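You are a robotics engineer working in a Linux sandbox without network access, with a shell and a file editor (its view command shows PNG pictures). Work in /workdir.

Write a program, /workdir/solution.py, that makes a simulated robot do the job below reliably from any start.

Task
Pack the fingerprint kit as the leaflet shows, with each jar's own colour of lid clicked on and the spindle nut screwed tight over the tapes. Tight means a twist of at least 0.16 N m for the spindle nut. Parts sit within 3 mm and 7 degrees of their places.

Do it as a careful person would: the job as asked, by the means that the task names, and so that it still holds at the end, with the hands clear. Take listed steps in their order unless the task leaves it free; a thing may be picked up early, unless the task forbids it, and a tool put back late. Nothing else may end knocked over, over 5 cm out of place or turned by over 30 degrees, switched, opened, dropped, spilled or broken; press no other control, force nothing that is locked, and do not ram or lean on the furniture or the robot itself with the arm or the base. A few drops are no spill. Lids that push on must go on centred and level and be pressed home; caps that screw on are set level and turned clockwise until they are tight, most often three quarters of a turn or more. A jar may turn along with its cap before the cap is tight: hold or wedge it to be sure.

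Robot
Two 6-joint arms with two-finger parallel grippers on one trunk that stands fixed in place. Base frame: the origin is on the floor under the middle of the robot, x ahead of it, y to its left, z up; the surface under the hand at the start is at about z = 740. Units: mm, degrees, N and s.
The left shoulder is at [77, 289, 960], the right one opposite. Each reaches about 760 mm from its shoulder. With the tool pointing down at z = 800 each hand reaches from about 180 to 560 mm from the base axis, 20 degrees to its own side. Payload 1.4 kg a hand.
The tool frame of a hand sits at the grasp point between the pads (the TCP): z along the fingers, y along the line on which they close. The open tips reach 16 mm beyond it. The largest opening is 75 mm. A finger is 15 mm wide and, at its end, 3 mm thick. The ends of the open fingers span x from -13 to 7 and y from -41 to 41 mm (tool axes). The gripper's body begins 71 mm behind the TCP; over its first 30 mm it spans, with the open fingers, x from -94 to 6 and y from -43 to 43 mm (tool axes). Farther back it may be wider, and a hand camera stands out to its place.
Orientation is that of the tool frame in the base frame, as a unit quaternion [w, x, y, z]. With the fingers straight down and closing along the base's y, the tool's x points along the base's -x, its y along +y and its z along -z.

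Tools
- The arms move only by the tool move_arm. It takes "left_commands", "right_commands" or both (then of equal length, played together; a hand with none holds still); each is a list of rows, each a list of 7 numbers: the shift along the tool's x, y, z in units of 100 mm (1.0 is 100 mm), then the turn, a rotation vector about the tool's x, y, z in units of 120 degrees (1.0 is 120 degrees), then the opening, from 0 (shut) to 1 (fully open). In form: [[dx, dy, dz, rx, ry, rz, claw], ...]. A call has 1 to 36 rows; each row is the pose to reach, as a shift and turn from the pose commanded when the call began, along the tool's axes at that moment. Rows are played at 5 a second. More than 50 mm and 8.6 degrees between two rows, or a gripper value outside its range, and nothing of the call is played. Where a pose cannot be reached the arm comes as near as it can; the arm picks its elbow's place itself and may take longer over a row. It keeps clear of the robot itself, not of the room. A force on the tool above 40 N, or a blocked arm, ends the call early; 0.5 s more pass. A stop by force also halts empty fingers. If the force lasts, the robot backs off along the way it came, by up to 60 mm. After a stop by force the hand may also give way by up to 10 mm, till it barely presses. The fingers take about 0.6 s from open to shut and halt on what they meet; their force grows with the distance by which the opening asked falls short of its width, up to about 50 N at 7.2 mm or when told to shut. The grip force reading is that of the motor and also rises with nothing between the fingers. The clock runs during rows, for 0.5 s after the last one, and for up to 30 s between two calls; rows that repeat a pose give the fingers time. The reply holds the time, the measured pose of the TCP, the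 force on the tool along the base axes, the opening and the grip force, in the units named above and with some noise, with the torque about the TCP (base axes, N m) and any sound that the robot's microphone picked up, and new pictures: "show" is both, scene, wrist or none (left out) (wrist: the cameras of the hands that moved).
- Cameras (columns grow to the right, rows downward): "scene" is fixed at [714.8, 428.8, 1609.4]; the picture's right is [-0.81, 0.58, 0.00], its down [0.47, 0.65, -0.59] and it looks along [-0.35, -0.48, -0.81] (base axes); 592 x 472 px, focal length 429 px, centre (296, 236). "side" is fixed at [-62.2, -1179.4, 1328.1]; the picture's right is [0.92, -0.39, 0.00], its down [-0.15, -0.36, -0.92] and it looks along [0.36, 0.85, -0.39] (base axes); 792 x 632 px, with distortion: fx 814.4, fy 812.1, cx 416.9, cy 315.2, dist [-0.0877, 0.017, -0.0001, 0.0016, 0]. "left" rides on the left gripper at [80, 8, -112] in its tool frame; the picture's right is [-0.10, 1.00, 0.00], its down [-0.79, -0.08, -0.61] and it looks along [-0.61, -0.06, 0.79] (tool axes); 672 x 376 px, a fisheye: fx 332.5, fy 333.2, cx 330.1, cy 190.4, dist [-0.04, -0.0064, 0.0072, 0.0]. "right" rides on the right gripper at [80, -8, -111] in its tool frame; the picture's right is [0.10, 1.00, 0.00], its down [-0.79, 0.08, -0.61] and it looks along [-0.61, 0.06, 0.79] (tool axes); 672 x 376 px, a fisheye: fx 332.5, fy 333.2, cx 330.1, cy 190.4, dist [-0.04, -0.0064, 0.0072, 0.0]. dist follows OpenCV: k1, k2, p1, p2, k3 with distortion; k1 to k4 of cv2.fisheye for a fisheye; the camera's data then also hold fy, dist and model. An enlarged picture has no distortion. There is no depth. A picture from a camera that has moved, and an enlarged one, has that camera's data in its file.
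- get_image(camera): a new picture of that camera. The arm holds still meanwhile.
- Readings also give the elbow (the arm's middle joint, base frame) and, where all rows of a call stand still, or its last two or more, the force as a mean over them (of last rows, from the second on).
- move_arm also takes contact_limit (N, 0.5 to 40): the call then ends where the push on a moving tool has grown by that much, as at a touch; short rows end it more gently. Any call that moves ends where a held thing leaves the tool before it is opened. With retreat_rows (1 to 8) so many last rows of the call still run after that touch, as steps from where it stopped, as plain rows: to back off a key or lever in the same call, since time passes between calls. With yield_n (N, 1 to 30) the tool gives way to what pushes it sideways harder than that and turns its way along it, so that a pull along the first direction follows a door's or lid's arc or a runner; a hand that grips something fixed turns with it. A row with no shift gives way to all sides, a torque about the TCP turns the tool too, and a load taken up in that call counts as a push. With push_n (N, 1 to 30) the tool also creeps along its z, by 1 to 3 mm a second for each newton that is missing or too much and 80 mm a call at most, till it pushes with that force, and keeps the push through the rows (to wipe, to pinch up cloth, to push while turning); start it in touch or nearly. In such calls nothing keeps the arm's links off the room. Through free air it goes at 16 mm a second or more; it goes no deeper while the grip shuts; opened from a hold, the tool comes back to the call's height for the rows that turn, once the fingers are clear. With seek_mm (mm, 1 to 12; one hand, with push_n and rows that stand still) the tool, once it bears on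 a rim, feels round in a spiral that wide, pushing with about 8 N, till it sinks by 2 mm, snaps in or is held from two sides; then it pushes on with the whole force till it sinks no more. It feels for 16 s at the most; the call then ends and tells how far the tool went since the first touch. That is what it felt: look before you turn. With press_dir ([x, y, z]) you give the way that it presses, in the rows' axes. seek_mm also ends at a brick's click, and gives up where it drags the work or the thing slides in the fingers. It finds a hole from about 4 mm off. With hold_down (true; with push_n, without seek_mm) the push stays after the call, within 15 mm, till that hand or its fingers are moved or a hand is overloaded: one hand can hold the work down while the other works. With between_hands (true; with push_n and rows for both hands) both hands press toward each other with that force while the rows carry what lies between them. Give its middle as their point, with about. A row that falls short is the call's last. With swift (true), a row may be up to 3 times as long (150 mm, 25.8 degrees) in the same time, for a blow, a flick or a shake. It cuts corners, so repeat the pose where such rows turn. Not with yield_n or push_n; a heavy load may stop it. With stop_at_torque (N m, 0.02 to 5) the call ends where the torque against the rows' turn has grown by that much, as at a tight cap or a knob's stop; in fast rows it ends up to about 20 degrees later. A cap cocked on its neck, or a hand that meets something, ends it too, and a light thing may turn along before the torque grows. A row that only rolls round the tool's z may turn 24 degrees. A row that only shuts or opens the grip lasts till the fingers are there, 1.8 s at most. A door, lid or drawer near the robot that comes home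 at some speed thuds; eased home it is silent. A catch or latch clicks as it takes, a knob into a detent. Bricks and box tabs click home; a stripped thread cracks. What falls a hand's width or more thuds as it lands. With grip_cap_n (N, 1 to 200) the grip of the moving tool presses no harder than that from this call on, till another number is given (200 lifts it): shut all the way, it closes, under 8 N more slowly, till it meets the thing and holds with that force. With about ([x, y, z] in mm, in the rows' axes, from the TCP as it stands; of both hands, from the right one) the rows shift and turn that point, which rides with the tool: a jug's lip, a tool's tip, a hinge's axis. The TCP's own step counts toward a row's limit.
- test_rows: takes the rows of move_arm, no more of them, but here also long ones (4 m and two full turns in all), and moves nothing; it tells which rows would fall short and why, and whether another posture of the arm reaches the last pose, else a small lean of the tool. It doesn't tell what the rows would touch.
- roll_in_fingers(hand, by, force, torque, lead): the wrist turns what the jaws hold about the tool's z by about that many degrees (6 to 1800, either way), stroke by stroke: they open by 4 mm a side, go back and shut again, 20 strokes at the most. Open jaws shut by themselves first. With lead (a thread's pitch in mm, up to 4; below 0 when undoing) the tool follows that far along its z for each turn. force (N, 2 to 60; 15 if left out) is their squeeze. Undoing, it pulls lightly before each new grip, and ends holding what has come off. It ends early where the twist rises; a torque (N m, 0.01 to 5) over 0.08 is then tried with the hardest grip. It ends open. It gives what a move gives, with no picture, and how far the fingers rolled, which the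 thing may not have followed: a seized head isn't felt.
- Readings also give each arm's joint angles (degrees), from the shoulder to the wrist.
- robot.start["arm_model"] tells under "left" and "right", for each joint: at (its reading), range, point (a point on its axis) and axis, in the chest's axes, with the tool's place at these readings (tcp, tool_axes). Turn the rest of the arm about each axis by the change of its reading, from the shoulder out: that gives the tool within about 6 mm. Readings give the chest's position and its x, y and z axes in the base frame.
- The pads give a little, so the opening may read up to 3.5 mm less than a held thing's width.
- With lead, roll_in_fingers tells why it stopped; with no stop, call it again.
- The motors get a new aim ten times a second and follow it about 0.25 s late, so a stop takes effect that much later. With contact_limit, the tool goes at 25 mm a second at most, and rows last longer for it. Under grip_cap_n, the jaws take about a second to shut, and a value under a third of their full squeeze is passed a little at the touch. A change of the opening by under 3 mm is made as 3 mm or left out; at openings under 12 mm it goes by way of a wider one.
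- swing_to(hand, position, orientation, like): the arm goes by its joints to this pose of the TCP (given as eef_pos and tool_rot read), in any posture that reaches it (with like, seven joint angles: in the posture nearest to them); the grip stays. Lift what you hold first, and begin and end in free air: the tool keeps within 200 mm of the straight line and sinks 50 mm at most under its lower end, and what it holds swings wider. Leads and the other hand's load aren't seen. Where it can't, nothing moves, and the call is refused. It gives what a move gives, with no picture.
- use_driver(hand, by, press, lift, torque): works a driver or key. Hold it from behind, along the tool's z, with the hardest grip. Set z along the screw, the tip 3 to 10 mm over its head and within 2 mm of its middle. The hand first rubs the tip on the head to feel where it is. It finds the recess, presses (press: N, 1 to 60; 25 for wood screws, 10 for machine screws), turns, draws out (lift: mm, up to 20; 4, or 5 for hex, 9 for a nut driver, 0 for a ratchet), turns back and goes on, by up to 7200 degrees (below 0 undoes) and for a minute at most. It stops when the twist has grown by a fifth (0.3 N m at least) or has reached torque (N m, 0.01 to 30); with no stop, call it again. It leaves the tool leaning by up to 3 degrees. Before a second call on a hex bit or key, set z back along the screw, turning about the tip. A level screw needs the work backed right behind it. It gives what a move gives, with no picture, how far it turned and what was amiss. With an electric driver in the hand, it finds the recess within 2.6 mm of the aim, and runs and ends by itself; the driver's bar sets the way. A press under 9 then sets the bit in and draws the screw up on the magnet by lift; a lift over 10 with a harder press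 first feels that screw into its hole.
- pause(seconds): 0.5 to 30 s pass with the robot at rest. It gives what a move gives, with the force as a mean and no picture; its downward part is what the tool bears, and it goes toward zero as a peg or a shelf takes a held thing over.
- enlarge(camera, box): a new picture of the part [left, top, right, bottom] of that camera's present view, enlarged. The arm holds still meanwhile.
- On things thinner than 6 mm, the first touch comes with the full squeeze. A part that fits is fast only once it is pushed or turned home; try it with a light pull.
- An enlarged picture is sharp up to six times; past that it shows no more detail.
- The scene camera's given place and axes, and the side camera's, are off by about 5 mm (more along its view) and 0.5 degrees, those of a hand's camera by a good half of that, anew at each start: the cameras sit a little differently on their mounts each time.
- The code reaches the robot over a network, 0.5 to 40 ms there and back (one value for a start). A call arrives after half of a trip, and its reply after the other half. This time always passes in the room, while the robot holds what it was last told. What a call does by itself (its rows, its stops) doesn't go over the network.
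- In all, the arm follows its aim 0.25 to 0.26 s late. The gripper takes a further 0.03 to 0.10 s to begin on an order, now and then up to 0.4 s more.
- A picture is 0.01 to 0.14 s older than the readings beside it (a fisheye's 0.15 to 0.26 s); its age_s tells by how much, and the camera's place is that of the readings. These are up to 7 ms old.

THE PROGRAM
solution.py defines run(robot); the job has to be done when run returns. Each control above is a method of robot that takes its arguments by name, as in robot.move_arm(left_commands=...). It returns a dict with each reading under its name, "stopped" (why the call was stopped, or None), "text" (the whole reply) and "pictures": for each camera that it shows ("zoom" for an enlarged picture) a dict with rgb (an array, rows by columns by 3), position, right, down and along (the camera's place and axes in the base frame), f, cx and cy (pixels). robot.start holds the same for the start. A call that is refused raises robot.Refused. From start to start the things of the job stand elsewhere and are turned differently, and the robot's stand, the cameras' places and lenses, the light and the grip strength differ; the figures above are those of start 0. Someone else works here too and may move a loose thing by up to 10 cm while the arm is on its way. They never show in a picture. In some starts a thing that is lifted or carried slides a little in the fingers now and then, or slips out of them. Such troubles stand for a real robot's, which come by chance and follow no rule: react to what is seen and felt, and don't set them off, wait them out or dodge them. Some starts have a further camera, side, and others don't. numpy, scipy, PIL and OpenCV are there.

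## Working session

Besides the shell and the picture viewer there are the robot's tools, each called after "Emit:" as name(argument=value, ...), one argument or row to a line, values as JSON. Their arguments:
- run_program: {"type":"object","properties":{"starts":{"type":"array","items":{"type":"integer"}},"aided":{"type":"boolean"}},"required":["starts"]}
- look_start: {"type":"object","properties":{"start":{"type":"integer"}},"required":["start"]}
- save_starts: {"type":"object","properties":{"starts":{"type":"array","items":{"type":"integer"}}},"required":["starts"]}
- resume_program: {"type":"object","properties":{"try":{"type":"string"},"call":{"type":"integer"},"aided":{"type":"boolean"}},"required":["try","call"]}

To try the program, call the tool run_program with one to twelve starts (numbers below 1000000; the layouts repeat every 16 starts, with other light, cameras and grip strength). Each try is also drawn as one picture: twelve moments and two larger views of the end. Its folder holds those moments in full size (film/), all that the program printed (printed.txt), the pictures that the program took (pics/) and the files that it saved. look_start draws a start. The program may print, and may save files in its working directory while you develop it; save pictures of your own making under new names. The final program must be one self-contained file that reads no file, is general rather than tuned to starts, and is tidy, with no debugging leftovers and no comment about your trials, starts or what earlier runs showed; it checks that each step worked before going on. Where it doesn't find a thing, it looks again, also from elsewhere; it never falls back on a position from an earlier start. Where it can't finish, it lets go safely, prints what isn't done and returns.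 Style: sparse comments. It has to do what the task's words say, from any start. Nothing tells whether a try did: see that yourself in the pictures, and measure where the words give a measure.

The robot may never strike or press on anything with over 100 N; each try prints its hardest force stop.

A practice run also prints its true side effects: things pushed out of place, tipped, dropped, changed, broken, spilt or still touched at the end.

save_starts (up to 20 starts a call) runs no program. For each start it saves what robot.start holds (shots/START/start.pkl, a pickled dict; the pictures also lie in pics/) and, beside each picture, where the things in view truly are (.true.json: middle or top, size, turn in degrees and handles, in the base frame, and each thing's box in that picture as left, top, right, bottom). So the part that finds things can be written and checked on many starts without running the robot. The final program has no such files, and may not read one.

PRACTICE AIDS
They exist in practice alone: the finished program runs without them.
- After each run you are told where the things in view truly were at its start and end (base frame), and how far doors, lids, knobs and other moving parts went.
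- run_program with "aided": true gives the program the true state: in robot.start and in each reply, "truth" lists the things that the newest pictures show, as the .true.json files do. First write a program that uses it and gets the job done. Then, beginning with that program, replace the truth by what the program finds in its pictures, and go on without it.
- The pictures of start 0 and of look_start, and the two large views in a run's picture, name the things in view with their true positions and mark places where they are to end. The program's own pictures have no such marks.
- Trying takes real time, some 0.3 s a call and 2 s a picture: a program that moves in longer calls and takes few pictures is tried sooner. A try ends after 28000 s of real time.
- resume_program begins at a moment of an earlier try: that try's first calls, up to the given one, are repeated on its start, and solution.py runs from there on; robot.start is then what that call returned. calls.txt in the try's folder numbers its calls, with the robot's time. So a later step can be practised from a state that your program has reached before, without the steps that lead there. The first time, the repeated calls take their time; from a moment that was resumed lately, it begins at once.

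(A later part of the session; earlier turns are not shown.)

```bash
cd /workdir && cat src/e_world.py src/f_survey.py
```

```text
from d_arm import *
#MAIN


# ---------------------------------------------------------------- the kit

Grip = namedtuple('Grip', 'width tips heading')  # height of the fingertips over the foot; heading None: any
# foot: its height at the start; entry: the way into its seat; rests: its middle's height and its turn once fallen over
Kind = namedtuple('Kind', 'shape patch foot entry squeeze grips rests', defaults=[()])
DEPTH = 22
SEATED = [0.6, 0.6, 0.4, 0.7, 0.7, 1.0]
JARS = Kind(JAR, ((20.5, 20.5), 0, 44), 0, DEPTH, 35, [Grip(42, 25, None)])
LIDS = Kind(LID, ((22.4, 22.4), 0, 15), 0, 10, 50, [Grip(44.8, 2.5, None)])
CARDS = Kind(CARD, ((8, 28), 14, 66, False), 8, DEPTH, 18, [Grip(56, 44, 0), Grip(16, 42, 90)], [(8, 90 * Y), (28, 90 * X)])
INKS = CARDS._replace(shape=INK)
TAPES = Kind(TAPE, ((27, 27), 0, 24), 0, 50, 25, [Grip(54, 5, None)])
NUTS = Kind(NUT, ((18, 18), 0, 18), 0, 12, 50, [Grip(36, 4, None), Grip(36, 9, None)])
TORCHES = Kind(TORCH, ((12.5, 12.5), 0, 84), 0, DEPTH, 35, [Grip(28.8, 64, None)], [(13.4, 88 * Y)])
LOUPES = Kind(LOUPE, ((19, 19), 0, 40), 0, DEPTH, 30, [Grip(35, 29, None)], [(19, 90 * Y)])
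BRUSHES = Kind(BRUSH, ((6, 6), 20, 82), 6, DEPTH, 22, [Grip(24, 112, None)], [(9.2, 87.3 * Y)])
WANDS = Kind(WAND, ((8, 8), 82, 102), 6, DEPTH, 35, [Grip(15.8, 80, None)], [(7.2, 88.7 * Y)])
KIT = [  # in the leaflet's order: name, kind, colour, place of the foot on the caddy, what it rests on
    ('black jar', JARS, BLACK, (-125, -40, -DEPTH), None),
    ('white jar', JARS, WHITE, (-60, -40, -DEPTH), None),
    ('red jar', JARS, RED, (5, -40, -DEPTH), None),
    ('black lid', LIDS, BLACK, (-125, -40, 36 - DEPTH), 'black jar'),
    ('white lid', LIDS, WHITE, (-60, -40, 36 - DEPTH), 'white jar'),
    ('red lid', LIDS, RED, (5, -40, 36 - DEPTH), 'red jar'),
    ('white cards', CARDS, WHITE, (66, -40, -DEPTH), None),
    ('black cards', CARDS, BLACK, (104, -40, -DEPTH), None),
    ('ink box', INKS, BLUE, (142, -40, -DEPTH), None),
    ('lower tape', TAPES, YELLOW, (125, 40, 0), None),
    ('upper tape', TAPES._replace(entry=26), YELLOW, (125, 40, 24), 'lower tape'),
    ('spindle nut', NUTS, BLACK, (125, 40, 50), 'upper tape'),
    ('torch', TORCHES, PURPLE, (-5, 42, -DEPTH), None),
    ('loupe', LOUPES, BRASS, (53, 42, -DEPTH), None),
    ('outer brush', BRUSHES, ORANGE, (-140, 42, -DEPTH), None),
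    ('inner brush', BRUSHES, ORANGE, (-98, 42, -DEPTH), None),
    ('wand', WANDS, BLACK, (-56, 42, -DEPTH), None)]


class Thing:
    def __init__(self, belief, name, shape, patch=None):
        self.belief, self.name, self.shape, self.patch = belief, name, shape, patch
        self.block = belief.add(np.ones(6))
        self.base = self.pivot = self.parent = None

    def put(self, T, sigma, parent=None):
        """The uncertainty is about the thing's foot in the parent's axes or, in a hand, about the pads in upright axes."""
        local = T if parent is None else inverse(parent.pose) @ T
        up = local[:3, 2]
        self.pivot = pose(PAD, np.c_[np.cross(Y, up), Y, up]) if isinstance(parent, Arm) else pose(local[:3, 3])
        self.base, self.parent = inverse(self.pivot) @ local, parent
        self.belief.fade(self.block, 0, sigma)

    def local(self, x):
        return self.pivot @ from_twist(x[..., self.block]) @ self.base

    def locate(self, x):
        return self.local(x) if self.parent is None else self.parent.locate(x) @ self.local(x)

    @property
    def pose(self):
        return self.locate(self.belief.mean)

    @property
    def known(self):
        return self.base is not None


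class Part(Thing):
    def __init__(self, belief, name, kind, colour, seat, support):
        super().__init__(belief, name, kind.shape, Patch(colour, *kind.patch))
        self.kind, self.seat, self.support = kind, pose(seat), support
        self.is_round, self.is_slim, self.done = kind.grips[0].heading is None, kind in (BRUSHES, WANDS), False
        self.middle = kind.shape.solids[:, [2, 5]].sum(1).max() / 2 * Z
        self.rests = [pose(height * Z, rotation(turn)) @ pose(-self.middle) for height, turn in kind.rests]
        self.origin, self.last, self.denied = None, None, []

    @property
    def lies(self):
        return lean_of(self.pose) > 45

    def lose(self):
        self.last, self.base, self.done = self.pose[:3, 3], None, False

    def deny(self, reason):
        self.lose()
        self.denied.append(self.last)
        raise Failure(reason)

    def stand(self, T, spread):
        lean = 1.0 if self.kind.foot else 0.05
        self.put(T, [spread, spread, 0.1 + lean / 3, lean, lean, 0.01 if self.is_round and lean_of(T) < 45 else spread])


class FixedCamera:
    def __init__(self, belief, name, picture):
        self.name, self.picture = name, picture
        self.block = belief.add([7, 7, 7, 0.5, 0.5, 0.5])

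    def camera(self, x, picture):
        place = picture.nominal[:3, 3]
        return pose(place) @ from_twist(x[..., self.block]) @ pose(-place) @ picture.nominal


class World:
    """What is known of the things on the table, kept up to date from the cameras."""

    def __init__(self, robot):
        self.robot, self.belief = robot, Belief()
        self.arms = [Arm(robot, self.belief, name) for name in SIDES]
        pictures = robot.start['pictures']
        self.cameras = [FixedCamera(self.belief, name, Picture(pictures[name])) for name in ('scene', 'side') if name in pictures]
        self.caddy = Thing(self.belief, 'caddy', CADDY, Patch(GREEN, (170, 80), TABLE - DECK, 0, False))
        self.leaflet = Thing(self.belief, 'leaflet', LEAFLET, Patch(GREEN, (1, 73), 11, 80, False))
        self.racks = [Thing(self.belief, 'brush rack', BRUSH_RACK), Thing(self.belief, 'card rack', CARD_RACK)]
        self.parts = {row[0]: Part(self.belief, *row) for row in KIT}

    def things(self, *left_out):
        things = [self.caddy, *self.parts.values(), *self.racks, self.leaflet]
        return [thing for thing in things if thing.known and thing not in left_out]

    def seat(self, part):
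        return self.caddy.pose @ part.seat

    def thread(self, nut):
        """Takes the nut to be somewhere on its thread."""
        nut.put(raised(self.seat(nut), 5), SEATED + np.r_[2 * Z, 0, 0, 0], self.caddy)
        nut.done = True

    def robot_solids(self, source):
        arms = [group for arm in self.arms for group in arm.solids(whole=arm is not source)]
        return [(pose(2 * (X + Z)), FURNITURE.solids[1:])] + arms

    def view(self, source, picture):
        return View(picture, source.camera(self.belief.mean, picture), Solids(self.robot_solids(source)))

    def fit(self, source, picture, thing, blinds):
        relative = lambda x: inverse(source.camera(x, picture)) @ thing.locate(x)
        to_camera = inverse(source.camera(self.belief.mean, picture))
        # The line where a part enters the caddy looks like its foot, so the deck hides a little more than it does.
        groups = blinds + [(raised(other.pose, 2.5 * (other is self.caddy)), other.shape.cores) for other in self.things(thing)]
        fit = Fit(picture, thing.shape, *self.belief.predict(relative), Solids([(to_camera @ T, rows) for T, rows in groups]))
        fit.source = source
        share, count = (0.55, 60) if thing is self.caddy else (0.36 if isinstance(source, Arm) else 0.6, 20)
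        agrees = fit.share > share + 0.03 * fit.surprise and fit.surprise < 9
        if source in self.cameras and isinstance(thing, Part) and not thing.parent:
            agrees = agrees and norm((fit.pose - fit.guess)[:3, 3]) < 6.5  # from afar, one edge passes for the next
        fit.good, fit.amiss = agrees and fit.count >= count, not agrees and fit.size >= count
        fit.plain = fit.good and fit.share > 0.5
        log('     ', source.name, thing.name, 'ok' if fit.good else 'NO', 'share', fit.share, 'n', fit.count, 'of', fit.size, 'sur', fit.surprise, to_twist(inverse(fit.guess) @ fit.pose)) if fit.count and not getattr(self, 'quiet', 0) else 0  #DBG
        return fit, relative

    def weigh(self, shots, thing, doubts=()):
        """Fits a thing to pictures and learns from them. A doubt is a way in which it may have shifted, with a cost."""
        belief, options = self.belief, []
        before, blinds = (belief.mean, belief.cov), [self.robot_solids(source) for source, _ in shots]
        for block, cost, shift, sigma in [(thing.block, 0, 0, np.zeros(6)), *doubts]:
            if options and cost + max(option[0] for option in options) >= 24 * sum(fit.size >= 12 for fit in options[0][1]):
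                continue
            belief.mean, belief.cov = (value.copy() for value in before)
            belief.mean[block] += shift
            belief.loosen(block, sigma)
            fits = []
            self.quiet = bool(options)  #DBG
            for shot, solids in zip(shots, blinds):
                fit, relative = self.fit(*shot, thing, solids)
                fit.shifted = bool(options)
                fits.append(fit)
                if fit.good:
                    belief.update(relative, fit.pose, fit.information, fit.pull)
            if not options or any(fit.good for fit in fits):
                merit = sum(map(Fit.merit, fits, options[0][1] if options else fits))
                options.append((merit - cost, fits, (belief.mean, belief.cov)))
        self.quiet = False  #DBG
        _, fits, (belief.mean, belief.cov) = max(options, key=lambda option: option[0])
        if fits[0].shifted: log('    DOUBT', thing.name, '+'.join(f.source.name for f in fits), 'share', np.array([f.share for f in options[0][1]]), np.array([f.share for f in fits]), 'merit', options[0][0], _, to_twist(inverse(options[0][1][0].guess) @ fits[0].pose))  #DBG
        for fit in fits: self.draw(fit.picture, fit)  #DBG
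        return fits

    def observe(self, source, picture, things):
        for thing in things:
            self.weigh([(source, picture)], thing)
        if not getattr(self, 'hush', 0): self.save(source, picture)  #DBG

    def draw(self, picture, fit):  #DBG
        if not hasattr(picture, 'drawn'): picture.drawn = cv2.resize((255 * (picture.rgb[:, :, ::-1] / 255) ** 0.7).astype(np.uint8), None, fx=1.5, fy=1.5, interpolation=cv2.INTER_CUBIC)  #DBG
        if fit.count:  #DBG
            for (u, v), hit in zip(picture.project(apply(fit.pose, fit.rows[:, 0])) * 1.5 + 0.25, fit.hits): cv2.circle(picture.drawn, (int(u * 4), int(v * 4)), 3, ((0, 255, 0) if fit.good else (255, 255, 0)) if hit else (0, 0, 255), -1, cv2.LINE_AA, 2)  #DBG
    def dump(self, *args, name=None):  #DBG
        file = name or 'd%03d.pkl' % self.shots  #DBG
        robots = [self.robot] + [a.robot for a in self.arms]; self.robot = self.arms[0].robot = self.arms[1].robot = None  #DBG
        def state(o): return {k: v for k, v in vars(o).items() if isinstance(v, (np.ndarray, float, bool, int, type(None)))}  #DBG
        things = [self.caddy, *self.parts.values(), *self.racks, self.leaflet]  #DBG
        name = lambda o: o and o.name  #DBG
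        pickle.dump(dict(args=args, belief=state(self.belief), world=state(self), arms=[(state(a), name(a.load)) for a in self.arms], things=[(state(t), name(t.parent)) for t in things]), open(file, 'wb'))  #DBG
        self.robot, self.arms[0].robot, self.arms[1].robot = robots  #DBG
    def restore(self, file):  #DBG
        d = pickle.load(open(file, 'rb')); things = [self.caddy, *self.parts.values(), *self.racks, self.leaflet]; by = {o.name: o for o in things + self.arms}  #DBG
        vars(self.belief).update(d['belief']); vars(self).update({k: v for k, v in d['world'].items() if k != 'robot'})  #DBG
        for a, (st, load) in zip(self.arms, d['arms']): st.pop('robot', 0); vars(a).update(st); a.load = by.get(load)  #DBG
        for t, (st, parent) in zip(things, d['things']): vars(t).update(st); t.parent = by.get(parent)  #DBG
        return d['args']  #DBG
    def save(self, source, picture):  #DBG
        self.shots = getattr(self, 'shots', 0) + 1  #DBG
        log('   shot', self.shots, 't', max(float(a.clock) for a in self.arms))  #DBG
        if hasattr(picture, 'drawn'): cv2.imwrite('s%03d.jpg' % self.shots, picture.drawn, [cv2.IMWRITE_JPEG_QUALITY, 85])  #DBG

    def snap(self, source):
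        reply = self.robot.get_image(camera=source.name); self.truth = np.array(reply.get('truth') or [], object); return Picture(reply['pictures'][source.name])  #DBG
        return Picture(self.robot.get_image(camera=source.name)['pictures'][source.name])

    def zoom(self, source, point, size):
        """An enlarged picture, so many mm wide, around a point; None if the camera doesn't show it."""
        place = source.camera(self.belief.mean, source.picture)
        local = apply(inverse(place), point[None])
        centre = source.picture.project(local)[0]
        if local[0, 2] < 20 or not source.picture.holds(centre):
            return None
        half = np.minimum(max(size * source.picture.focal[0] / norm(local), source.picture.size[0] / 6), source.picture.size) / 2
        centre = np.clip(centre, half, source.picture.size - half)
        box = [int(value) for value in (*(centre - half), *(centre + half))]
        return Picture(self.robot.enlarge(camera=source.name, box=box)['pictures']['zoom'])

    def examine(self, part, doubts, arm=None, thorough=False):
        """Measures a part with a hand's camera and, unless that plainly shows it unmoved, with the fixed ones too.

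        Returns the fits of the part and those of the caddy."""
        doubts, shots, decks = [(part.block, *doubt) for doubt in doubts], [], []
        neighbours = [thing for thing in self.things(part, self.caddy, self.leaflet) if norm((thing.pose - part.pose)[:2, 3]) < 130]
        for source in [arm] * bool(arm) + self.cameras:
            picture = self.snap(arm) if source is arm else self.zoom(source, locus(part.pose, 25 * Z), 220)
            if picture:
                shots.append((source, picture))
                decks += self.weigh(shots[-1:], self.caddy, [(arm.wander, 4, 0, 5 * WANDER)] if source is arm else ())
                self.hush = True  #DBG
                self.observe(source, picture, neighbours)
                self.hush = False  #DBG
            if source is arm and part.parent is arm: self.dump(source.name, part.name, picture.nominal, name='h%03d.pkl' % (self.shots + 1))  #DBG
            if source is arm and not thorough:
                before = self.belief.mean, self.belief.cov
                fits = self.weigh(shots, part, doubts)
                if fits[0].plain and not fits[0].shifted:
                    self.save(*shots[0])  #DBG
                    return fits, decks
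                self.belief.mean, self.belief.cov = before
        fits = self.weigh(shots, part, doubts); [self.save(*shot) for shot in shots]; return fits, decks  #DBG
        return self.weigh(shots, part, doubts), decks

    def confirm(self, part, doubts, arm=None):
        """Measures a part anew; false if edges and colour speak against its being there."""
        fits = [fit for fit in self.examine(part, doubts, arm)[0] if fit.size >= 20]
        if not fits or any(fit.plain for fit in fits):
            return True
        colour = part.patch.match([self.view(fit.source, fit.picture) for fit in fits], part.pose[None])[0]
        log('  colour', colour, 'share', [round(float(fit.share), 2) for fit in fits], [fit.size for fit in fits])  #DBG
        return max(fit.share + 0.1 * fit.good for fit in fits) + colour / 2 > 0.55

    def check_mount(self, arm, picture):
        relative = lambda x: inverse(arm.camera(x, picture)) @ arm.locate(x)
        fit = Fit(picture, finger_shape(arm.width), *self.belief.predict(relative), Solids([]))
        if fit.share > 0.6: pickle.dump(dict(arm=arm.name, q=arm.q, play=arm.play, thing='fingers', pose=fit.pose, info=fit.information, pull=fit.pull, nominal=picture.nominal, t=float(arm.clock)), open('fits.pkl', 'ab'))  #DBG
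        if fit.share > 0.6:
            self.belief.update(relative, fit.pose, 0.3 * fit.information, 0.3 * fit.pull)
from e_world import *
#MAIN


# ---------------------------------------------------------------- the survey

LOOKOUTS = [((250, 330, 965), 0, 0), ((290, 130, 965), -20, 0), ((330, 30, 940), -45, 30), ((370, 90, 935), -110, -15),
            ((430, 170, 945), 60, 0), ((480, 320, 945), 0, 8), ((420, 450, 945), -75, 0), ((280, 480, 965), 10, 0)]
WHOLE = (WORK_LOW, WORK_HIGH)


def around(points, radius):
    points = np.atleast_2d(points)[:, :2]
    return np.maximum(points.min(0) - radius, WORK_LOW), np.minimum(points.max(0) + radius, WORK_HIGH)


class Surveyor(World):
    surveys = 0

    def park(self, arm):
        if abs(arm.q - PARKED).max() > 5:
            arm.sync()
            arm.follow([PARKED], hold=1)

    def tour(self, arm):
        arm.sync()
        aside = (0, 20, -20)[self.surveys % 3]
        for position, heading, pitch in LOOKOUTS:
            q = arm.solve(tool_pose(np.multiply(position, [1, arm.side, 1]), heading * arm.side + aside, pitch))
            if np.isfinite(q).all():
                arm.follow([np.clip(q, JOINT_LOW, JOINT_HIGH)], hold=2, opening=OPEN)
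                yield self.snap(arm)
        self.park(arm)

    def fixed_shots(self):
        shots = [(camera, self.snap(camera)) for camera in self.cameras]
        shots += [(camera, self.zoom(camera, np.array([450, 280 * side, 760]), 700)) for camera in self.cameras for side in (1, -1)]
        return [(camera, picture) for camera, picture in shots if picture]

    def find_caddy(self, shots):
        views = [self.view(*shot) for shot in shots]
        guesses = self.caddy.patch.search(views, pose(DECK * Z), range(0, 180, 12), *WHOLE, Solids([]))
        best, before = (0, None), self.caddy.pose if self.caddy.known else None
        for T in [T @ spin(Z, flip) for _, T in guesses for flip in (0, 180)]:
            for source, picture in shots:
                self.caddy.put(T, [14, 14, 0.2, 0.01, 0.01, 5])
                fit, relative = self.fit(source, picture, self.caddy, self.robot_solids(source))
                if fit.good and fit.count * fit.share ** 2 > best[0]:
                    best = fit.count * fit.share ** 2, T, fit, relative
        self.caddy.base = None
        if best[0] > 120:
            _, T, fit, relative = best
            self.caddy.put(T, [100, 100, 0.2, 0.01, 0.01, 30])
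            self.belief.update(relative, fit.pose, fit.information, fit.pull)
        elif before is not None:
            self.caddy.put(before, [3, 3, 0.2, 0.01, 0.01, 1])
        log('caddy', best[0], self.caddy.known and self.caddy.pose[:3, 3], before is not None and before[:3, 3])  #DBG
        return best[0] > 120

    def check_caddy(self, shots):
        fits = (self.weigh([shot], self.caddy, [(self.caddy.block, 4, 0, [6, 6, 0, 0, 0, 3])])[0] for shot in shots)
        return self.caddy.known and any(fit.good and fit.share > 0.75 for fit in fits) or self.find_caddy(shots)

    def survey(self):
        """Looks the table over with all cameras, which also calibrates them, and finds what isn't known yet."""
        for arm in self.arms:
            self.park(arm)
        shots = self.fixed_shots()
        found = self.check_caddy(shots)
        for arm in self.arms:
            found = found or any(self.check_caddy([(arm, picture)]) for picture in self.tour(arm))
            self.park(arm)
        if not found:
            raise Failure('the caddy is not to be seen')
        views = []
        for source, picture in shots:
            self.observe(source, picture, [self.caddy])
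            views.append(self.view(source, picture))
        for arm in self.arms:
            for picture in self.tour(arm):
                self.check_mount(arm, picture)
                self.observe(arm, picture, self.things(self.leaflet))
                views.append(self.view(arm, picture))
        self.surveys += 1
        self.find_all(views, shots)
        for source, picture in shots:
            self.observe(source, picture, self.things())

    def taken(self, *left_out):
        groups = [(thing.pose, thing.shape.solids) for thing in self.things(*left_out)]
        if self.leaflet.known:
            groups.append((self.leaflet.pose, Shape().solid((150, 101, 100), (165, 225, 200)).solids))
        return Solids(groups)

    def find_all(self, views, shots):
        if not self.leaflet.known:
            rest = pose((TABLE + 3) * Z) @ spin(Y, 30)
            _, T = self.leaflet.patch.search(views, rest, range(-30, 31, 10), (500, -400), (900, 250), self.taken())[0]
            log('leaflet', _, T[:3, 3], yaw_of(T))  #DBG
            self.leaflet.put(T, [6, 6, 1, 0.3, 1, 5])
            for source, picture in shots:
                self.observe(source, picture, [self.leaflet])
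            log('leaflet', self.leaflet.pose[:3, 3], yaw_of(self.leaflet.pose))  #DBG
        for view in views:
            view.cover(Solids([(self.leaflet.pose, LEAFLET.solids[:1] + [0, 0, 0, 3, 8, 5, 0])]))
        spots = grid(range(220, 700, 30), range(-450, 451, 30), [TABLE])
        names, weights = np.moveaxis([view.colours(spots[:, None] + 45 * circle(8)) for view in views], 1, 0)
        self.tabletop = spots[((weights * (names <= GLARE)).sum(0) > 0.5 * weights.sum(0)).all(1)]
        self.find_seated(views)
        loose = [part for part in self.parts.values() if not part.done]
        gone = [part for part in loose if not part.known or part.patch.match(views, part.pose[None])[0] < 0.15]
        log('gone', [part.name for part in gone])  #DBG
        for part in loose:
            doubles = not part.kind.foot and any(part.patch.colour == other.patch.colour for other in gone)
            if part.known and (part in gone or doubles):
                part.lose()
        self.find(views, {part: around(part.last, 140) for part in loose if not part.known and part.last is not None}, 0.3)
        self.find(views, {part: WHOLE for part in loose if not part.known and part.kind not in (WANDS, CARDS)})
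        for rack, kinds in zip(self.racks, ((BRUSHES, WANDS), (CARDS, INKS))):
            self.find_row(views, rack, [part for part in loose if part.kind in kinds], gone)
        for part in loose:
            if part.last is not None and (part in gone or not part.known):
                self.find_fallen(views, part)

    def find_seated(self, views):
        """A part that was lost sight of at its seat may be in it after all. Colour is no proof, nor does it tell lid from jar."""
        for part in self.parts.values():
            if not part.known and part.origin is not None and part.kind is not LIDS:
                seat = raised(self.seat(part), 5 * (part.kind is NUTS))
                if norm(part.last[:2] - seat[:2, 3]) < 15 and part.patch.match(views, seat[None])[0] > 0.22:
                    log('found seated', part.name, part.patch.match(views, seat[None])[0])  #DBG
                    part.put(seat, SEATED, self.caddy)
                    if part.kind is NUTS:
                        self.thread(part)

    def find_fallen(self, views, part):
        """A part may have fallen over, or onto something. Colour gives likely places, and edges tell how it lies."""
        upright, taken = part.pose if part.known else None, self.taken(part)
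        options = [(0.65 if upright is None else max(0.65, self.trace(views, part, upright)[0] + 0.08), None)]
        region = around([part.last, part.last if part.origin is None else part.origin[:3, 3]], 200)
        for rest in [pose(), *part.rests]:
            yaws = np.arange(0, 1 if part.is_round and lean_of(rest) < 45 else 180, 15)
            for level in (TABLE, TABLE + 20, DECK):
                for _, T in part.patch.search(views, raised(rest, level), yaws, *region, taken)[:2]:
                    centre = locus(T, part.patch.centre)
                    turned = pose(centre) @ spin(Z, 2 * yaws) @ pose(-centre) @ T
                    colours = part.patch.match(views, turned)
                    if level == TABLE or taken.distance(np.array([*centre[:2], level - 2])) < 0:
                        options += [self.trace(views, part, T) for T in turned[colours > max(0.22, 0.7 * colours.max())]]
        _, T = max(options, key=lambda option: option[0])
        log('fallen', part.name, options[0][0], _, *([] if T is None else [locus(T, part.middle), T[2, :3], T[:2, 2]]))  #DBG
        self.options = options  #DBG
        if T is not None and not part.is_round:
            flipped = T @ pose(2 * part.middle) @ spin(X, 180)
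            log('lettering', [sum(view.lettering(T) for view in views) for T in (T, flipped)])  #DBG
            T = max(T, flipped, key=lambda T: sum(view.lettering(T) for view in views))
        part.base = None
        if T is not None or upright is not None:
            part.stand(upright if T is None else T, 3)

    def trace(self, views, part, T):
        """Shifts and turns a pose on the level to fit the nearest views; returns how well it then fits, and the pose."""
        middle, shares = locus(T, part.middle), []
        nearest = sorted(views, key=lambda view: view.colours(middle[None])[1][0] * view.picture.focal[0] / norm(view.eye - middle))
        self.quiet = True  #DBG
        for view, spread in zip(nearest[-3:] + nearest[-7:], [7] * 3 + [2] * 7):
            part.stand(T, spread)
            fit, _ = self.fit(view, view.picture, part, [])
            shares += [fit.score / max(fit.length, 1) + 0.4] * (spread == 2 and fit.size >= 20)
            if fit.share > 0.5:
                seen = inverse(view.to_camera) @ fit.pose
                T = spin(Z, yaw_of(seen @ inverse(T))) @ T
                T = pose((locus(seen, part.middle) - locus(T, part.middle)) * [1, 1, 0]) @ T
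        self.quiet = False  #DBG
        denials = sum(norm(T[:3, 3] - spot) < 12 for spot in part.denied)
        overlaps = self.taken(part).distance(locus(T, part.middle)) < 3
        return np.mean(shares or 0) + part.patch.match(views, T[None])[0] / 2 - 0.1 * denials - overlaps, T

    def find_row(self, views, rack, members, gone):
        """Seeks the faint members of a rack beside the plain ones; the row shows how the rack and its cards are turned."""
        feet = [part.pose[:3, 3] for part in members if part.known]
        self.find(views, {part: around(np.mean(feet, 0), 130) if feet else WHOLE for part in members if not part.known})
        row = [part for part in members if part.known and part.origin is None]
        if len(row) == 3 and any(part in gone for part in row):
            feet = np.array([part.pose[:2, 3] for part in row])
            along = np.linalg.svd(feet - feet.mean(0))[2][0]
            rack.put(pose([*feet.mean(0), TABLE]) @ spin(Z, np.degrees(np.arctan2(*along[::-1]))), [3, 3, 0.1, 0.05, 0.05, 3])
        for part in row:
            if part in gone and rack.known:
                part.stand(pose(part.pose[:3, 3], rack.pose[:3, :3]), 3)

    def find(self, views, regions, least=0.22):
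        """Seeks each part in its region. Things of one colour match each other's places too, so these are shared out jointly."""
        parts, matches = list(regions), []
        for i, part in enumerate(parts):
            yaws, taken = [0] if part.is_round else range(0, 180, 20), self.taken(*self.racks if part.kind.foot else ())
            for score, T in part.patch.search(views, pose((TABLE + part.kind.foot) * Z), yaws, *regions[part], taken):
                score -= 0.1 * sum(norm(T[:2, 3] - spot[:2]) < 15 for spot in part.denied)
                if score > least and all(norm(T[:2, 3] - other.pose[:2, 3]) > 30 for other in self.parts.values() if other.known):
                    matches.append((score, i, T))
        spots, table, poses = [], np.zeros((len(parts), len(matches))), {}
        for score, i, T in sorted(matches, key=lambda match: -match[0]):
            j = next((j for j, spot in enumerate(spots) if norm(T[:2, 3] - spot) < 30), len(spots))
            spots += [T[:2, 3]] * (j == len(spots))
            table[i, j], poses[i, j] = max((table[i, j], poses.get((i, j))), (score ** 2, T), key=lambda entry: entry[0])
        for i, j in zip(*linear_sum_assignment(table, maximize=True)):
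            if table[i, j]:
                parts[i].stand(poses[i, j], 3)
                log('found', parts[i].name, table[i, j] ** 0.5, poses[i, j][:2, 3], yaw_of(poses[i, j]), 'next', np.sort(np.delete(table[i], j))[-2:] ** 0.5)  #DBG
```

```bash
cd /workdir && cat src/d_arm.py src/g_plan.py
```

```text
from c2_detect import *
#MAIN


# ---------------------------------------------------------------- the arms

FRICTION = np.array([0.04, 0.3, 0.15, 0.55, 0.4, 0.45])
STIFFNESS = np.array([5.2, 6.1, 4.5, 0.38, 0.18, 0.16])
BACKLASH = np.array([0.137, 0.055, 0.015, 0.08, 0.04, 0.04])
SAG = np.array([0, 0.035, 0.045, 0.3, 0.6, 0])
WANDER = np.array([0.05, 0.06, 0.06, 0.09, 0.09, 0.09])
FOOTING = np.array([0, 0, -3, 0, -1.0, 0])
PARKED = np.array([-35, -35, 115, 70, 90, 0], float)
OPEN = 75.0
PAD = np.array([-0.5, 0, 11])
BODY = Solids([(pose(), FURNITURE.solids[1:])])
FINGER = np.array([  # spheres: x, z, radius
    (5, 14.5, 1.5), (-0.5, 14.5, 1.5), (-6, 10, 2), (5, 8, 2), (-12, 4, 2.3), (4.5, 1, 2.5), (-4, 2, 2.5), (-19, -3, 2.8),
    (4, -7, 3.2), (-8, -8, 3), (-25, -11, 3.5), (3.5, -15, 4), (-10, -17, 4), (-33, -21, 5), (2, -24, 5.5), (-15, -27, 6),
    (-42, -31, 7), (0, -35, 8), (-20, -38, 8.5), (-55, -42, 8), (-3, -48, 11), (-25, -52, 11), (-48, -52, 10), (-68, -49, 9),
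    (-86, -51, 9)])
HAND = np.vstack([grid(range(-84, 0, 20), (-33, -11, 11, 33), [-70], [11]), grid([-44], [0], (-100, -130, -160), [30]),
                  (-85, 0, -95, 18), grid(range(0, 70, 15), [0], [-120], [9]),
                  moved(pose((85, 0, -115)) @ spin(Y, -37), grid(*[(-5.5, 5.5)] * 3, [9]))])
LIMBS = {1: grid([0], [0], range(135, 270, 65), [42]), 2: np.c_[between((0, 0, 30), (245, 0, 60), 5), np.full(5, 36)],
         3: np.array([(0, 0, 0, 38), (50, 0, -74, 38), (78, 0, -74, 34)])}


def reachable(q):
    if not np.isfinite(q).all():
        raise Failure('a pose is out of reach')
    return q


def strides(side, path):
    """How many rows each step of a path takes at full pace."""
    poses = forward(side, path)
    steps = to_twist(inverse(poses[:-1]) @ poses[1:])
    return np.maximum(norm(steps[:, :3], axis=1) / 44, norm(steps[:, 3:], axis=1) / 7.2)


def limb_spheres(side, q):
    frames = links(side, q)
    return np.concatenate([moved(frames[i], spheres) for i, spheres in LIMBS.items()], -2)


def hand_spheres(side, opening):
    x, z, radius = FINGER.T
    hand = HAND + np.outer(HAND[:, 0] >= 0, [0, 8 * side, 0, 0])
    return np.vstack([np.c_[x, sign * (opening / 2 + radius), z, radius] for sign in (1, -1)] + [hand])


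class Arm:
    """Moves one arm, and learns how its true pose differs from what its motors read."""

    def __init__(self, robot, belief, name):
        self.robot, self.belief, self.name, self.side = robot, belief, name, SIDES[name]
        self.errors = belief.add(np.r_[0.8, 0.7, 0.7, 3.5, 3, 3, 0.02 + BACKLASH / 4, 0.03 + SAG / 4])
        self.wander = belief.add(WANDER)
        self.base = belief.add([13, 7, 4, 0.3, 0.5, 0.5])
        self.mount = belief.add([3, 3, 3, 0.3, 0.3, 0.3])
        self.leads = np.array([-FRICTION, FRICTION])
        self.play, self.q, self.opening, self.load, self.heard = np.zeros(6), None, OPEN, None, ''
        self.snags = []  # tool poses near which something went wrong
        self.read(robot.start)
        self.command = forward(self.side, self.q)
        self.picture = Picture(robot.start['pictures'][name])
        self.eye = inverse(self.command) @ self.picture.nominal

    def read(self, reply, path=()):
        get = lambda key: np.array(reply[f'{self.name}_{key}'])
        q = get('joint angles')[[0, 1, 3, 4, 5, 6]]
        T, turn = forward(self.side, q), Rotation.from_quat(np.roll(get('tool_rot'), -1))
        miss = np.r_[get('eef_pos') - T[:3, 3], (turn * Rotation.from_matrix(T[:3, :3].T)).as_rotvec(degrees=True)]
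        rates = jacobian(self.side, q) * np.repeat([np.pi / 180, 1], 3)[:, None]
        q = q + np.linalg.solve(rates.T @ rates + np.eye(6), rates.T @ miss)
        if self.q is not None:
            steps = np.diff(np.vstack([self.q, *path, q]), axis=0)
            for step in steps:
                self.play = self.play_after(step)
            self.belief.fade(self.wander, np.exp(-abs(steps).sum(0) / 10 - abs(steps).sum() / 100), WANDER)
        self.q, self.width = q, float(get('gripper_width'))
        self.force, self.torque = get('force'), get('ft_torque')
        self.heard += str(reply.get('heard') or '')
        self.clock = reply['clock']  #DBG

    def play_after(self, step):
        return np.clip(self.play + step / 0.15, -1, 1)

    def offsets(self, x, q):
        """True joint angles less their readings: zero errors, play, sag, and a foot shift that fades at full stretch."""
        *frames, tool = links(self.side, q)
        reach = np.hypot(*np.moveaxis(np.array(frames + [tool])[..., :2, 3] - shoulder(self.side)[:2], -1, 0))
        hand = (reach[4] + reach[6]) / 2
        weight = np.stack([0 * hand, 11 * reach[2] + 9 * reach[3] + 13 * hand - 33 * reach[1],
                           9 * (reach[3] - reach[2]) + 13 * (hand - reach[2]), 12 * (hand - reach[3]),
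                           700 * np.cos(np.radians(q[..., 4])), 0 * hand], -1) / 1000
        zero, play, sag = np.split(x[..., self.errors], 3, -1)
        nudge = pose(shoulder(self.side)) @ from_twist(0.01 * (FOOTING + x[..., self.base])) @ pose(-shoulder(self.side))
        shift = 100 * (backward(self.side, nudge @ tool) - q)
        shift *= 8.6 / np.maximum(abs(shift).max(-1, keepdims=True), 8.6)
        return zero + (play - BACKLASH) * self.play_after(q - self.q) + (sag + SAG) * weight + shift + x[..., self.wander]

    def locate(self, x, q=None):
        q = self.q if q is None else q
        return forward(self.side, q + self.offsets(x, q))

    def camera(self, x, picture):
        return self.locate(x) @ self.eye @ from_twist(x[..., self.mount])

    @property
    def pose(self):
        return self.locate(self.belief.mean)

    def solids(self, whole=True):
        """What hides things from a camera; the hand's own sees only the fingers."""
        groups = [(self.pose, finger_shape(self.width).solids)]
        if whole:
            limbs = limb_spheres(self.side, backward(self.side, self.pose))
            spheres = np.vstack([limbs, moved(self.pose, hand_spheres(self.side, 0)[-17:])])
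            groups.append((pose(), np.c_[spheres[:, [0, 1, 2, 3, 3, 3]], np.ones(len(spheres))]))
        return groups

    def solve(self, T):
        """The readings at which the tool truly has these poses."""
        q = true = backward(self.side, T)
        for _ in range(7):
            q = true - self.offsets(self.belief.mean, q)
        return q

    def leeway(self, q):
        """Room to the joint limits and to the robot's body; the robot enforces both on its readings."""
        spheres = moved(forward(self.side, q), hand_spheres(self.side, 90))
        spheres[..., -8:, 3] += 13  # the camera
        return np.minimum(slack(q), (BODY.distance(spheres[..., :3], 60) - spheres[..., 3]).min(-1) - 4)

    def send(self, path, opening=None, hold=0, **options):
        """Plays one row for each set of joint angles; returns why the arm stopped short, if it did."""
        self.opening = self.opening if opening is None else float(np.clip(opening, 0, OPEN))
        path = reachable(np.vstack([self.aim, path] + [path[-1]] * hold))
        counts = (strides(self.side, path) / 1.11).astype(int) + 2
        path = np.vstack([np.linspace(a, b, count)[1:] for a, b, count in zip(path, path[1:], counts)])
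        for part in np.array_split(path, (len(path) + 35) // 36):
            poses = forward(self.side, part)
            steps = to_twist(inverse(self.command) @ poses) / np.repeat([100, 120], 3)
            rows = np.c_[steps, np.full(len(part), self.opening / OPEN)]
            reply = self.robot.move_arm(**{f'{self.name}_commands': rows.tolist()}, **options)
            extra = {k: v for k, v in reply.items() if v and not k.startswith(('left', 'right', 'chest', 'clock', 'pictures', 'text', 'truth'))}; lines = [l for l in reply['text'].split('\n') if not l.startswith(('left_', 'right_', 'chest', 'clock')) and 'joints allow' not in l]  #DBG
            if extra or lines: log('    REPLY', extra, lines)  #DBG
            if reply['stopped'] or 'out of reach' in reply['text']:
                self.read(reply)
                self.command = forward(self.side, self.q)
                if 'left the tool' in str(reply['stopped']):
                    raise Failure('it has slipped out of the fingers')
                return reply['stopped'] or 'out of reach'
            self.read(reply, part[:-hold - 3])
            self.command = poses[-1]
        return ''

    @property
    def aim(self):
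        return backward(self.side, self.command)

    def sync(self):
        """Gives the last command anew, since a stop of either arm shifts the commands of both."""
        position, turn = self.command[:3, 3], np.roll(Rotation.from_matrix(self.command[:3, :3]).as_quat(), 1)
        with suppress(self.robot.Refused):
            self.read(self.robot.swing_to(hand=self.name, position=position.tolist(), orientation=turn.tolist(),
                                          like=np.insert(self.aim, 2, 0).tolist()))
            return  #DBG
        log('    SYNC REFUSED')  #DBG

    def follow(self, *legs, speeds=(1.0,), **options):
        """Runs through legs of joint angles, easing in and out, and leading each joint by its friction at the end."""
        rows = self.aim[None]
        for leg, speed in zip(legs, speeds):
            path = reachable(np.vstack([rows[-1], leg]))
            path = np.vstack([np.linspace(a, b, 8, endpoint=False) for a, b in zip(path, path[1:])] + [path[-1]])
            clock = np.r_[0, np.cumsum(strides(self.side, path) / speed + 1e-6)]
            moments = easing(int(clock[-1]) + 3) * clock[-1]
            rows = np.vstack([rows, np.array([np.interp(moments, clock, joint) for joint in path.T]).T])
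        rows[-1] += self.lead(rows[-1] - rows[-3])
        return self.send(rows[1:], **options)

    def slide(self, T, point=np.zeros(3), step=12, hold=2, **options):
        """A straight move that brings a point of the tool to its place; wrist joints that are nearly right stay put."""
        start, goal = self.pose, reachable(self.solve(T))
        still = abs(goal - self.q) < [0, 0, 0, 0, 0.6, 0.6]
        near = self.locate(self.belief.mean, np.where(still, self.q, goal))
        way = to_twist(inverse(start) @ pose(locus(T, point) - locus(near, point)) @ near)
        count = int(max(norm(way[:3]), 5 * norm(way[3:])) / step) + 3
        path = self.solve(start @ from_twist(np.outer(easing(count), way)))
        self.goal = np.where(still, self.q, path[-1])
        return self.send(path + np.where(still, self.aim - path[-1], self.lead(path[-1] - self.q)), hold=hold, **options)

    def lead(self, change):
        share = np.clip(change / 0.06, -1, 1)
        return self.leads.mean(0) + share * (self.leads[1] - self.leads[0]) / 2

    def lower(self, T, point=np.zeros(3), tolerance=np.inf):
        """Comes down to a pose in free air, anew if it lands too far aside, and learns how far the joints trail."""
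        for attempt in range(5):
            if attempt:
                self.slide(raised(T, 8), point, hold=0)
                self.sync()
            start = self.q
            stopped = self.slide(T, point)
            miss = locus(self.pose, point) - locus(T, point)
            if stopped or miss[2] > 8:
                log('    BLOCKED', miss)  #DBG
                raise Failure('the arm was stopped on its way down')
            for j in np.flatnonzero((abs(self.goal - start) > 0.4) & (miss[2] < 1.8)):
                self.leads[int(self.goal[j] > start[j]), j] += 0.25 * np.clip(self.goal[j] - self.q[j], -0.6, 0.6)
            log('    lower', miss, 'dq', self.goal - start, 'err', self.goal - self.q)  #DBG
            if norm(miss * [1, 1, 0.4]) < tolerance + 0.2 * attempt:
                return
        if norm(miss) > 4:
            raise Failure('the hand does not get to its place')

    def bear(self, force=np.zeros(3), torque=np.zeros(3), point=np.zeros(3), rows=1, **options):
        """Aims each joint beyond its reading by as much as gives this force and torque at a point of the tool."""
        rates = jacobian(self.side, backward(self.side, self.pose))
        effort = rates.T @ np.r_[force / 1000, torque + np.cross(self.pose[:3, :3] @ point, force) / 1000]
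        return self.send(np.linspace(self.aim, self.q + effort / STIFFNESS, rows + 1)[1:], **options)

    def rise(self, height):
        """Goes straight up, as far as the arm reaches."""
        poses = raised(self.pose, np.arange(height, 0, -5))
        usable = self.leeway(self.solve(poses)) > min(0, self.leeway(self.q)) - 1
        if usable.any():
            self.slide(poses[usable.argmax()])

    def creep(self, rows, force, **options):
        """Goes down by up to 3 mm a row, or till it bears on something. Rows that stand still don't scatter the aim."""
        self.send(self.aim[None], hold=rows - 1, push_n=force, press_dir=(-self.command[2, :3]).tolist(), **options)
        self.command = forward(self.side, self.q)

    def twist(self, poses, torque):
        """Turns through the poses; returns whether the torque ended that early."""
        path = self.solve(poses)
        return 'torque' in self.send(path + self.lead(path[-1] - path[-2]), hold=1, stop_at_torque=torque)

    def squeeze(self, force):
        self.send(self.aim[None], 0, hold=2, grip_cap_n=force)

    def open(self, opening):
        self.send(self.aim[None], opening, hold=2)
from f_survey import *
#MAIN


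# ---------------------------------------------------------------- planning

PITCHES = np.r_[-30:30:5, 30:61:1.25]
STEEP = np.r_[PITCHES, 62.5:71:2.5, 80:111:10, -110:-59:10]
SPARE = 12
Plan = namedtuple('Plan', 'cost arm grip grasp site')


def grasps(part, grip):
    """Tool poses in a part's frame, by pitch and heading."""
    headings = np.arange(0, 360, 12.0) if grip.heading is None else grip.heading + np.array([0.0, 180])
    turns = tool_pose(np.zeros(3), headings, (STEEP if part.lies else PITCHES)[:, None]) @ pose(-PAD)
    tips = moved(turns, np.insert(FINGER[:2], 1, 0, axis=1))
    return raised(turns, grip.tips - (tips[..., 2] - tips[..., 3]).min(-1))


def hover_height(part, grip):
    return 2 * part.middle[2] - grip.tips + 30


def heading_of(T):
    return np.degrees(np.arctan2(-T[0, 1], T[1, 1]))


def arc(side, start, end):
    """Tool poses that swing about the shoulder and keep what is held upright."""
    ends, leans = [], []
    for T in (start, end):
        x, y, _ = T[:3, 3] - shoulder(side)
        swing = np.degrees(np.arctan2(y, x))
        ends.append([swing, np.hypot(x, y), T[2, 3], swing + wrap(heading_of(T) - swing)])
        leans.append(spin(Z, -heading_of(T)) @ pose(turn=T[:3, :3]))
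    share = np.linspace(0, 1, 16)
    swing, radius, height, heading = np.linspace(*ends, len(share)).T
    position = shoulder(side) * [1, 1, 0] + np.c_[radius * np.cos(np.radians(swing)), radius * np.sin(np.radians(swing)), height]
    return pose(position) @ spin(Z, heading) @ leans[0] @ from_twist(np.outer(share, to_twist(inverse(leans[0]) @ leans[1])))


class Planner(Surveyor):
    venture = None  # the arm that travelled last, and its goal

    def obstacles(self, arm, *left_out):
        other = next(other for other in self.arms if other is not arm)
        hand = moved(forward(other.side, PARKED), hand_spheres(other.side, OPEN))
        low, high = hand[:, :3].min(0) - 20, hand[:, :3].max(0) + 20
        groups = [(pose(), FURNITURE.solids), (pose(), Shape().solid((low + high) / 2, (high - low) / 2).solids)]
        return groups + [(thing.pose, thing.shape.solids) for thing in self.things(*left_out)]

    def gaps(self, arm, poses, spheres, obstacles):
        """How far the spheres that ride on the tool, and those of the limbs, are from the obstacles."""
        spheres = np.concatenate([moved(poses, spheres), limb_spheres(arm.side, backward(arm.side, poses))], -2)
        return obstacles.distance(spheres[..., :3], 80) - spheres[..., 3], norm(spheres[..., :3] - poses[..., None, :3, 3], axis=-1)

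    def rate(self, arm, poses, opening, lift, groups, margin=0):
        """The cost of lowering the hand to each of these poses; infinite where it can't be done."""
        flat = poses.reshape(-1, 4, 4)
        q, above, cost = arm.solve(flat), arm.solve(raised(flat, lift)), np.full(len(flat), np.inf)
        leeway = np.minimum(arm.leeway(q) - 0.5, arm.leeway(above))
        usable, heights = leeway > 0, np.r_[np.linspace(0, lift, 4), lift + 25, lift + 50]
        q, elbow, stack = q[usable], np.minimum(q, above)[usable, 2], raised(flat[usable][:, None], heights)
        if usable.any():
            gaps, far = self.gaps(arm, stack, hand_spheres(arm.side, opening), Solids(groups))
            room = np.nan_to_num(gaps / (1.5 + 0.05 * far)).min(1)
            strain = (np.maximum(60 - elbow, 0) / 14) ** 2 + (np.maximum(11 - slack(q), 0) / 3) ** 2 + ((q[:, 4] - 90) / 25) ** 2
            strain += (q[:, 5] / 120) ** 2 + (lean_of(flat[usable] @ DOWN) / 30) ** 2 + 10 * np.maximum(margin - leeway[usable], 0)
            for T in arm.snags:
                strain += 8 * np.exp(-((to_twist(inverse(T) @ flat[usable]) / np.repeat([120, 25], 3)) ** 2).sum(1))
            want = np.maximum(2.5 - room, 0)
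            cost[usable] = np.where(room.min(1) > -0.15, strain + 3 * want.max(1) ** 2 + 10 * want.mean(1), np.inf)
        return cost.reshape(poses.shape[:-2])

    def rate_grasps(self, part, T, lift, second_grip=4):
        """For each arm and grip, the costs of taking or leaving the part at this pose, by pitch and heading."""
        costs = {}
        for arm in self.arms:
            for grip in part.kind.grips:
                poses = grasps(part, grip)
                palm = moved(poses, HAND)
                fits = (Solids([(pose(), part.shape.solids)]).distance(palm[..., :3]) - palm[..., 3]).min(-1) > 3
                fits &= abs((T @ poses)[..., 2, 1]) < 0.2  # the fingers come straight down, so they have to close on the level
                in_view = arm.picture.holds(arm.picture.project(apply(inverse(poses @ arm.eye), -10 * Z[None])[..., 0, :]))
                height = max(lift, hover_height(part, grip))
                cost = self.rate(arm, T @ poses, grip.width + SPARE, height, self.obstacles(arm, part), margin=2.5)
                costs[arm, grip] = np.where(fits, cost + second_grip * part.kind.grips.index(grip) + 3 * ~in_view, np.inf)
        return costs

    def plan(self, part):
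        """The best way to take a part to its seat, or else to a free site from which it can be taken there."""
        def join(first, second, extra, site):
            totals = {key: first[key] + second[key].min(1, keepdims=True) + extra for key in first}
            arm, grip = key = min(totals, key=lambda key: totals[key].min())
            return Plan(totals[key].min(), arm, grip, grasps(part, grip).reshape(-1, 4, 4)[totals[key].argmin()], site)

        source = self.rate_grasps(part, part.pose, 0)
        goals = [(self.rate_grasps(part, self.seat(part), part.kind.entry + 25, 20 if part.kind is NUTS else 6), 0, None)]
        best = join(source, *goals[0])
        log('direct', best.cost)  #DBG
        for sites in self.stages(part):
            if best.cost > 20:
                relays = [(self.rate_grasps(part, site, 0), site) for site in sites]
                for _ in range(1 + part.lies):
                    goals += [(relay, min(join(relay, *goal).cost for goal in goals) + 8, site) for relay, site in relays]
                best = min((join(source, *goal) for goal in goals), key=lambda plan: plan.cost)
        if not np.isfinite(best.cost):
            part.lose()
            raise Failure('no grip reaches it')
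        log('plan', part.name, best.cost, best.arm.name, best.grip, 'pitch', np.degrees(np.arcsin(-best.grasp[2, 0])), 'heading', heading_of(part.pose @ best.grasp), 'site', None if best.site is None else best.site[:2, 3], 'q', best.arm.solve(part.pose @ best.grasp))  #DBG
        return best

    def stages(self, part):
        """Where a part may be set down on its way: upright and, before that, lying as it does but turned."""
        if not part.is_slim:
            yield self.free_sites(part)
        if part.lies:
            near = self.free_sites(part, [np.sign(part.pose[1, 3])], 330)[:4, None] @ spin(Z, np.arange(0, 360, 30))
            if not part.is_slim:
                yield near[:, :1 if part.is_round else 6].reshape(-1, 4, 4)
            yield near.reshape(-1, 4, 4) @ max(part.rests, key=lambda T: abs(T[2, :3] @ part.pose[2, :3]))

    def plan_strokes(self, nut):
        """The grasp from which the hand turns the nut farthest with ease, and that angle."""
        options = []
        for (arm, grip), costs in self.rate_grasps(nut, nut.pose, 0).items():
            for count in range(1, 17):
                costs = np.maximum(costs, np.roll(costs, 1, axis=1))
                grasp = grasps(nut, grip).reshape(-1, 4, 4)[costs.argmin()]
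                options.append((Plan(costs.min() + 200 / count, arm, grip, grasp, None), 12.0 * count))
        plan, sweep = min(options, key=lambda option: option[0].cost)
        log('strokes', plan.cost, plan.arm.name, 'pitch', np.degrees(np.arcsin(-plan.grasp[2, 0])), 'heading', heading_of(nut.pose @ plan.grasp), sweep)  #DBG
        if not np.isfinite(plan.cost):
            raise Failure('no grip can turn it')
        return plan, sweep

    def free_sites(self, part, sides=(1, -1), handy=450):
        solids = Solids([(pose(), FURNITURE.solids[1:])] + [(thing.pose, thing.shape.solids) for thing in self.things(part)])
        room = solids.distance(self.tabletop + 20 * Z, 100)
        reach = np.max([norm(self.tabletop[:, :2] - shoulder(side)[:2], axis=1) for side in sides], 0)
        merit, sites = np.where(room > max(50, part.middle[2] + 6), room - np.maximum(reach, handy) / 3, -np.inf), []
        while len(sites) < 8 and np.isfinite(merit).any():
            sites.append(self.tabletop[merit.argmax()])
            merit[norm(self.tabletop - sites[-1], axis=1) < 70] = -np.inf
        return pose(np.reshape(sites, (-1, 3)))

    def travel(self, arm, goal, opening=None):
        """Takes the tool up, across and down to a pose, clear of everything."""
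        arm.sync()
        start, load, self.venture = arm.pose, arm.load, (arm, goal)
        spheres = hand_spheres(arm.side, max(arm.width, opening or 0))
        if load:
            spheres = np.vstack([spheres, moved(load.local(self.belief.mean), load.shape.spheres)])
        obstacles, options = Solids(self.obstacles(arm, load)), []
        lowest, tilts = min(start[2, 3], goal[2, 3]), [0] if load and load.kind is JARS else [0, 20]
        cramped = lambda T: T[0, 3] < 230 and T[2, 3] < 880
        detours = [0, 100] if cramped(start) or cramped(goal) else [0]
        for detour, tilt, height, radius in grid(detours, tilts, np.arange(lowest, 1120, 25), (800, 540, 440, 360, 280)):
            tops = []
            for T in (start, goal):
                out = (T[:3, 3] - shoulder(arm.side)) * [1, 1, 0]
                shift = max(height - T[2, 3], 0) * Z - unit(out) * max(norm(out) - radius, 0) + detour * cramped(T) * X
                tops.append(pose(shift) @ T @ spin(-Y, tilt))
            legs = [arc(arm.side, a, b) for a, b in zip([start, *tops], [*tops, goal])]
            paths = [arm.solve(leg[1:]) for leg in legs]
            leeway = arm.leeway(np.vstack(paths)).min() - min(0, arm.leeway(arm.q)) + 1
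            if leeway > 0:
                gaps = self.gaps(arm, np.array(legs), spheres, obstacles)[0]
                wanted = np.minimum(20, np.array([gaps[0, 0], np.full(gaps.shape[-1], 99), gaps[2, -1]])[:, None] - 2)
                least = np.minimum(wanted, 0.3 * wanted) - 1
                room = min(((gaps - least) / (wanted - least)).min(), leeway)
                speeds = np.clip(gaps.min((1, 2)) / 30, 0.45, 0.8 if load else 1)
                steps = [(path, speed) for path, speed, leg in zip(paths, speeds, legs) if norm(leg[0] - leg[-1]) > 0.01]
                options += [(min(room, 1) - height / 1500, steps)] * int(room >= 0)
                if room >= 0: options[-1] += (detour, tilt, height, radius, room, speeds)  #DBG
                if room >= 1:
                    break
        if not options:
            self.dump(arm.name, goal, opening)  #DBG
            raise Failure('the way there is blocked')
        paths, speeds = zip(*max(options, key=lambda option: option[0])[1])
        log('  travel', arm.name, goal[:3, 3], 'via', *max(options, key=lambda option: option[0])[2:])  #DBG
        if arm.follow(*paths, speeds=speeds, opening=opening, hold=2):
            raise Failure('the arm was stopped on its way')

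    def park(self, arm):
        if self.leaflet.known and arm.pose[2, 3] < 925:
            self.travel(arm, arm.locate(self.belief.mean, PARKED))
        super().park(arm)
```

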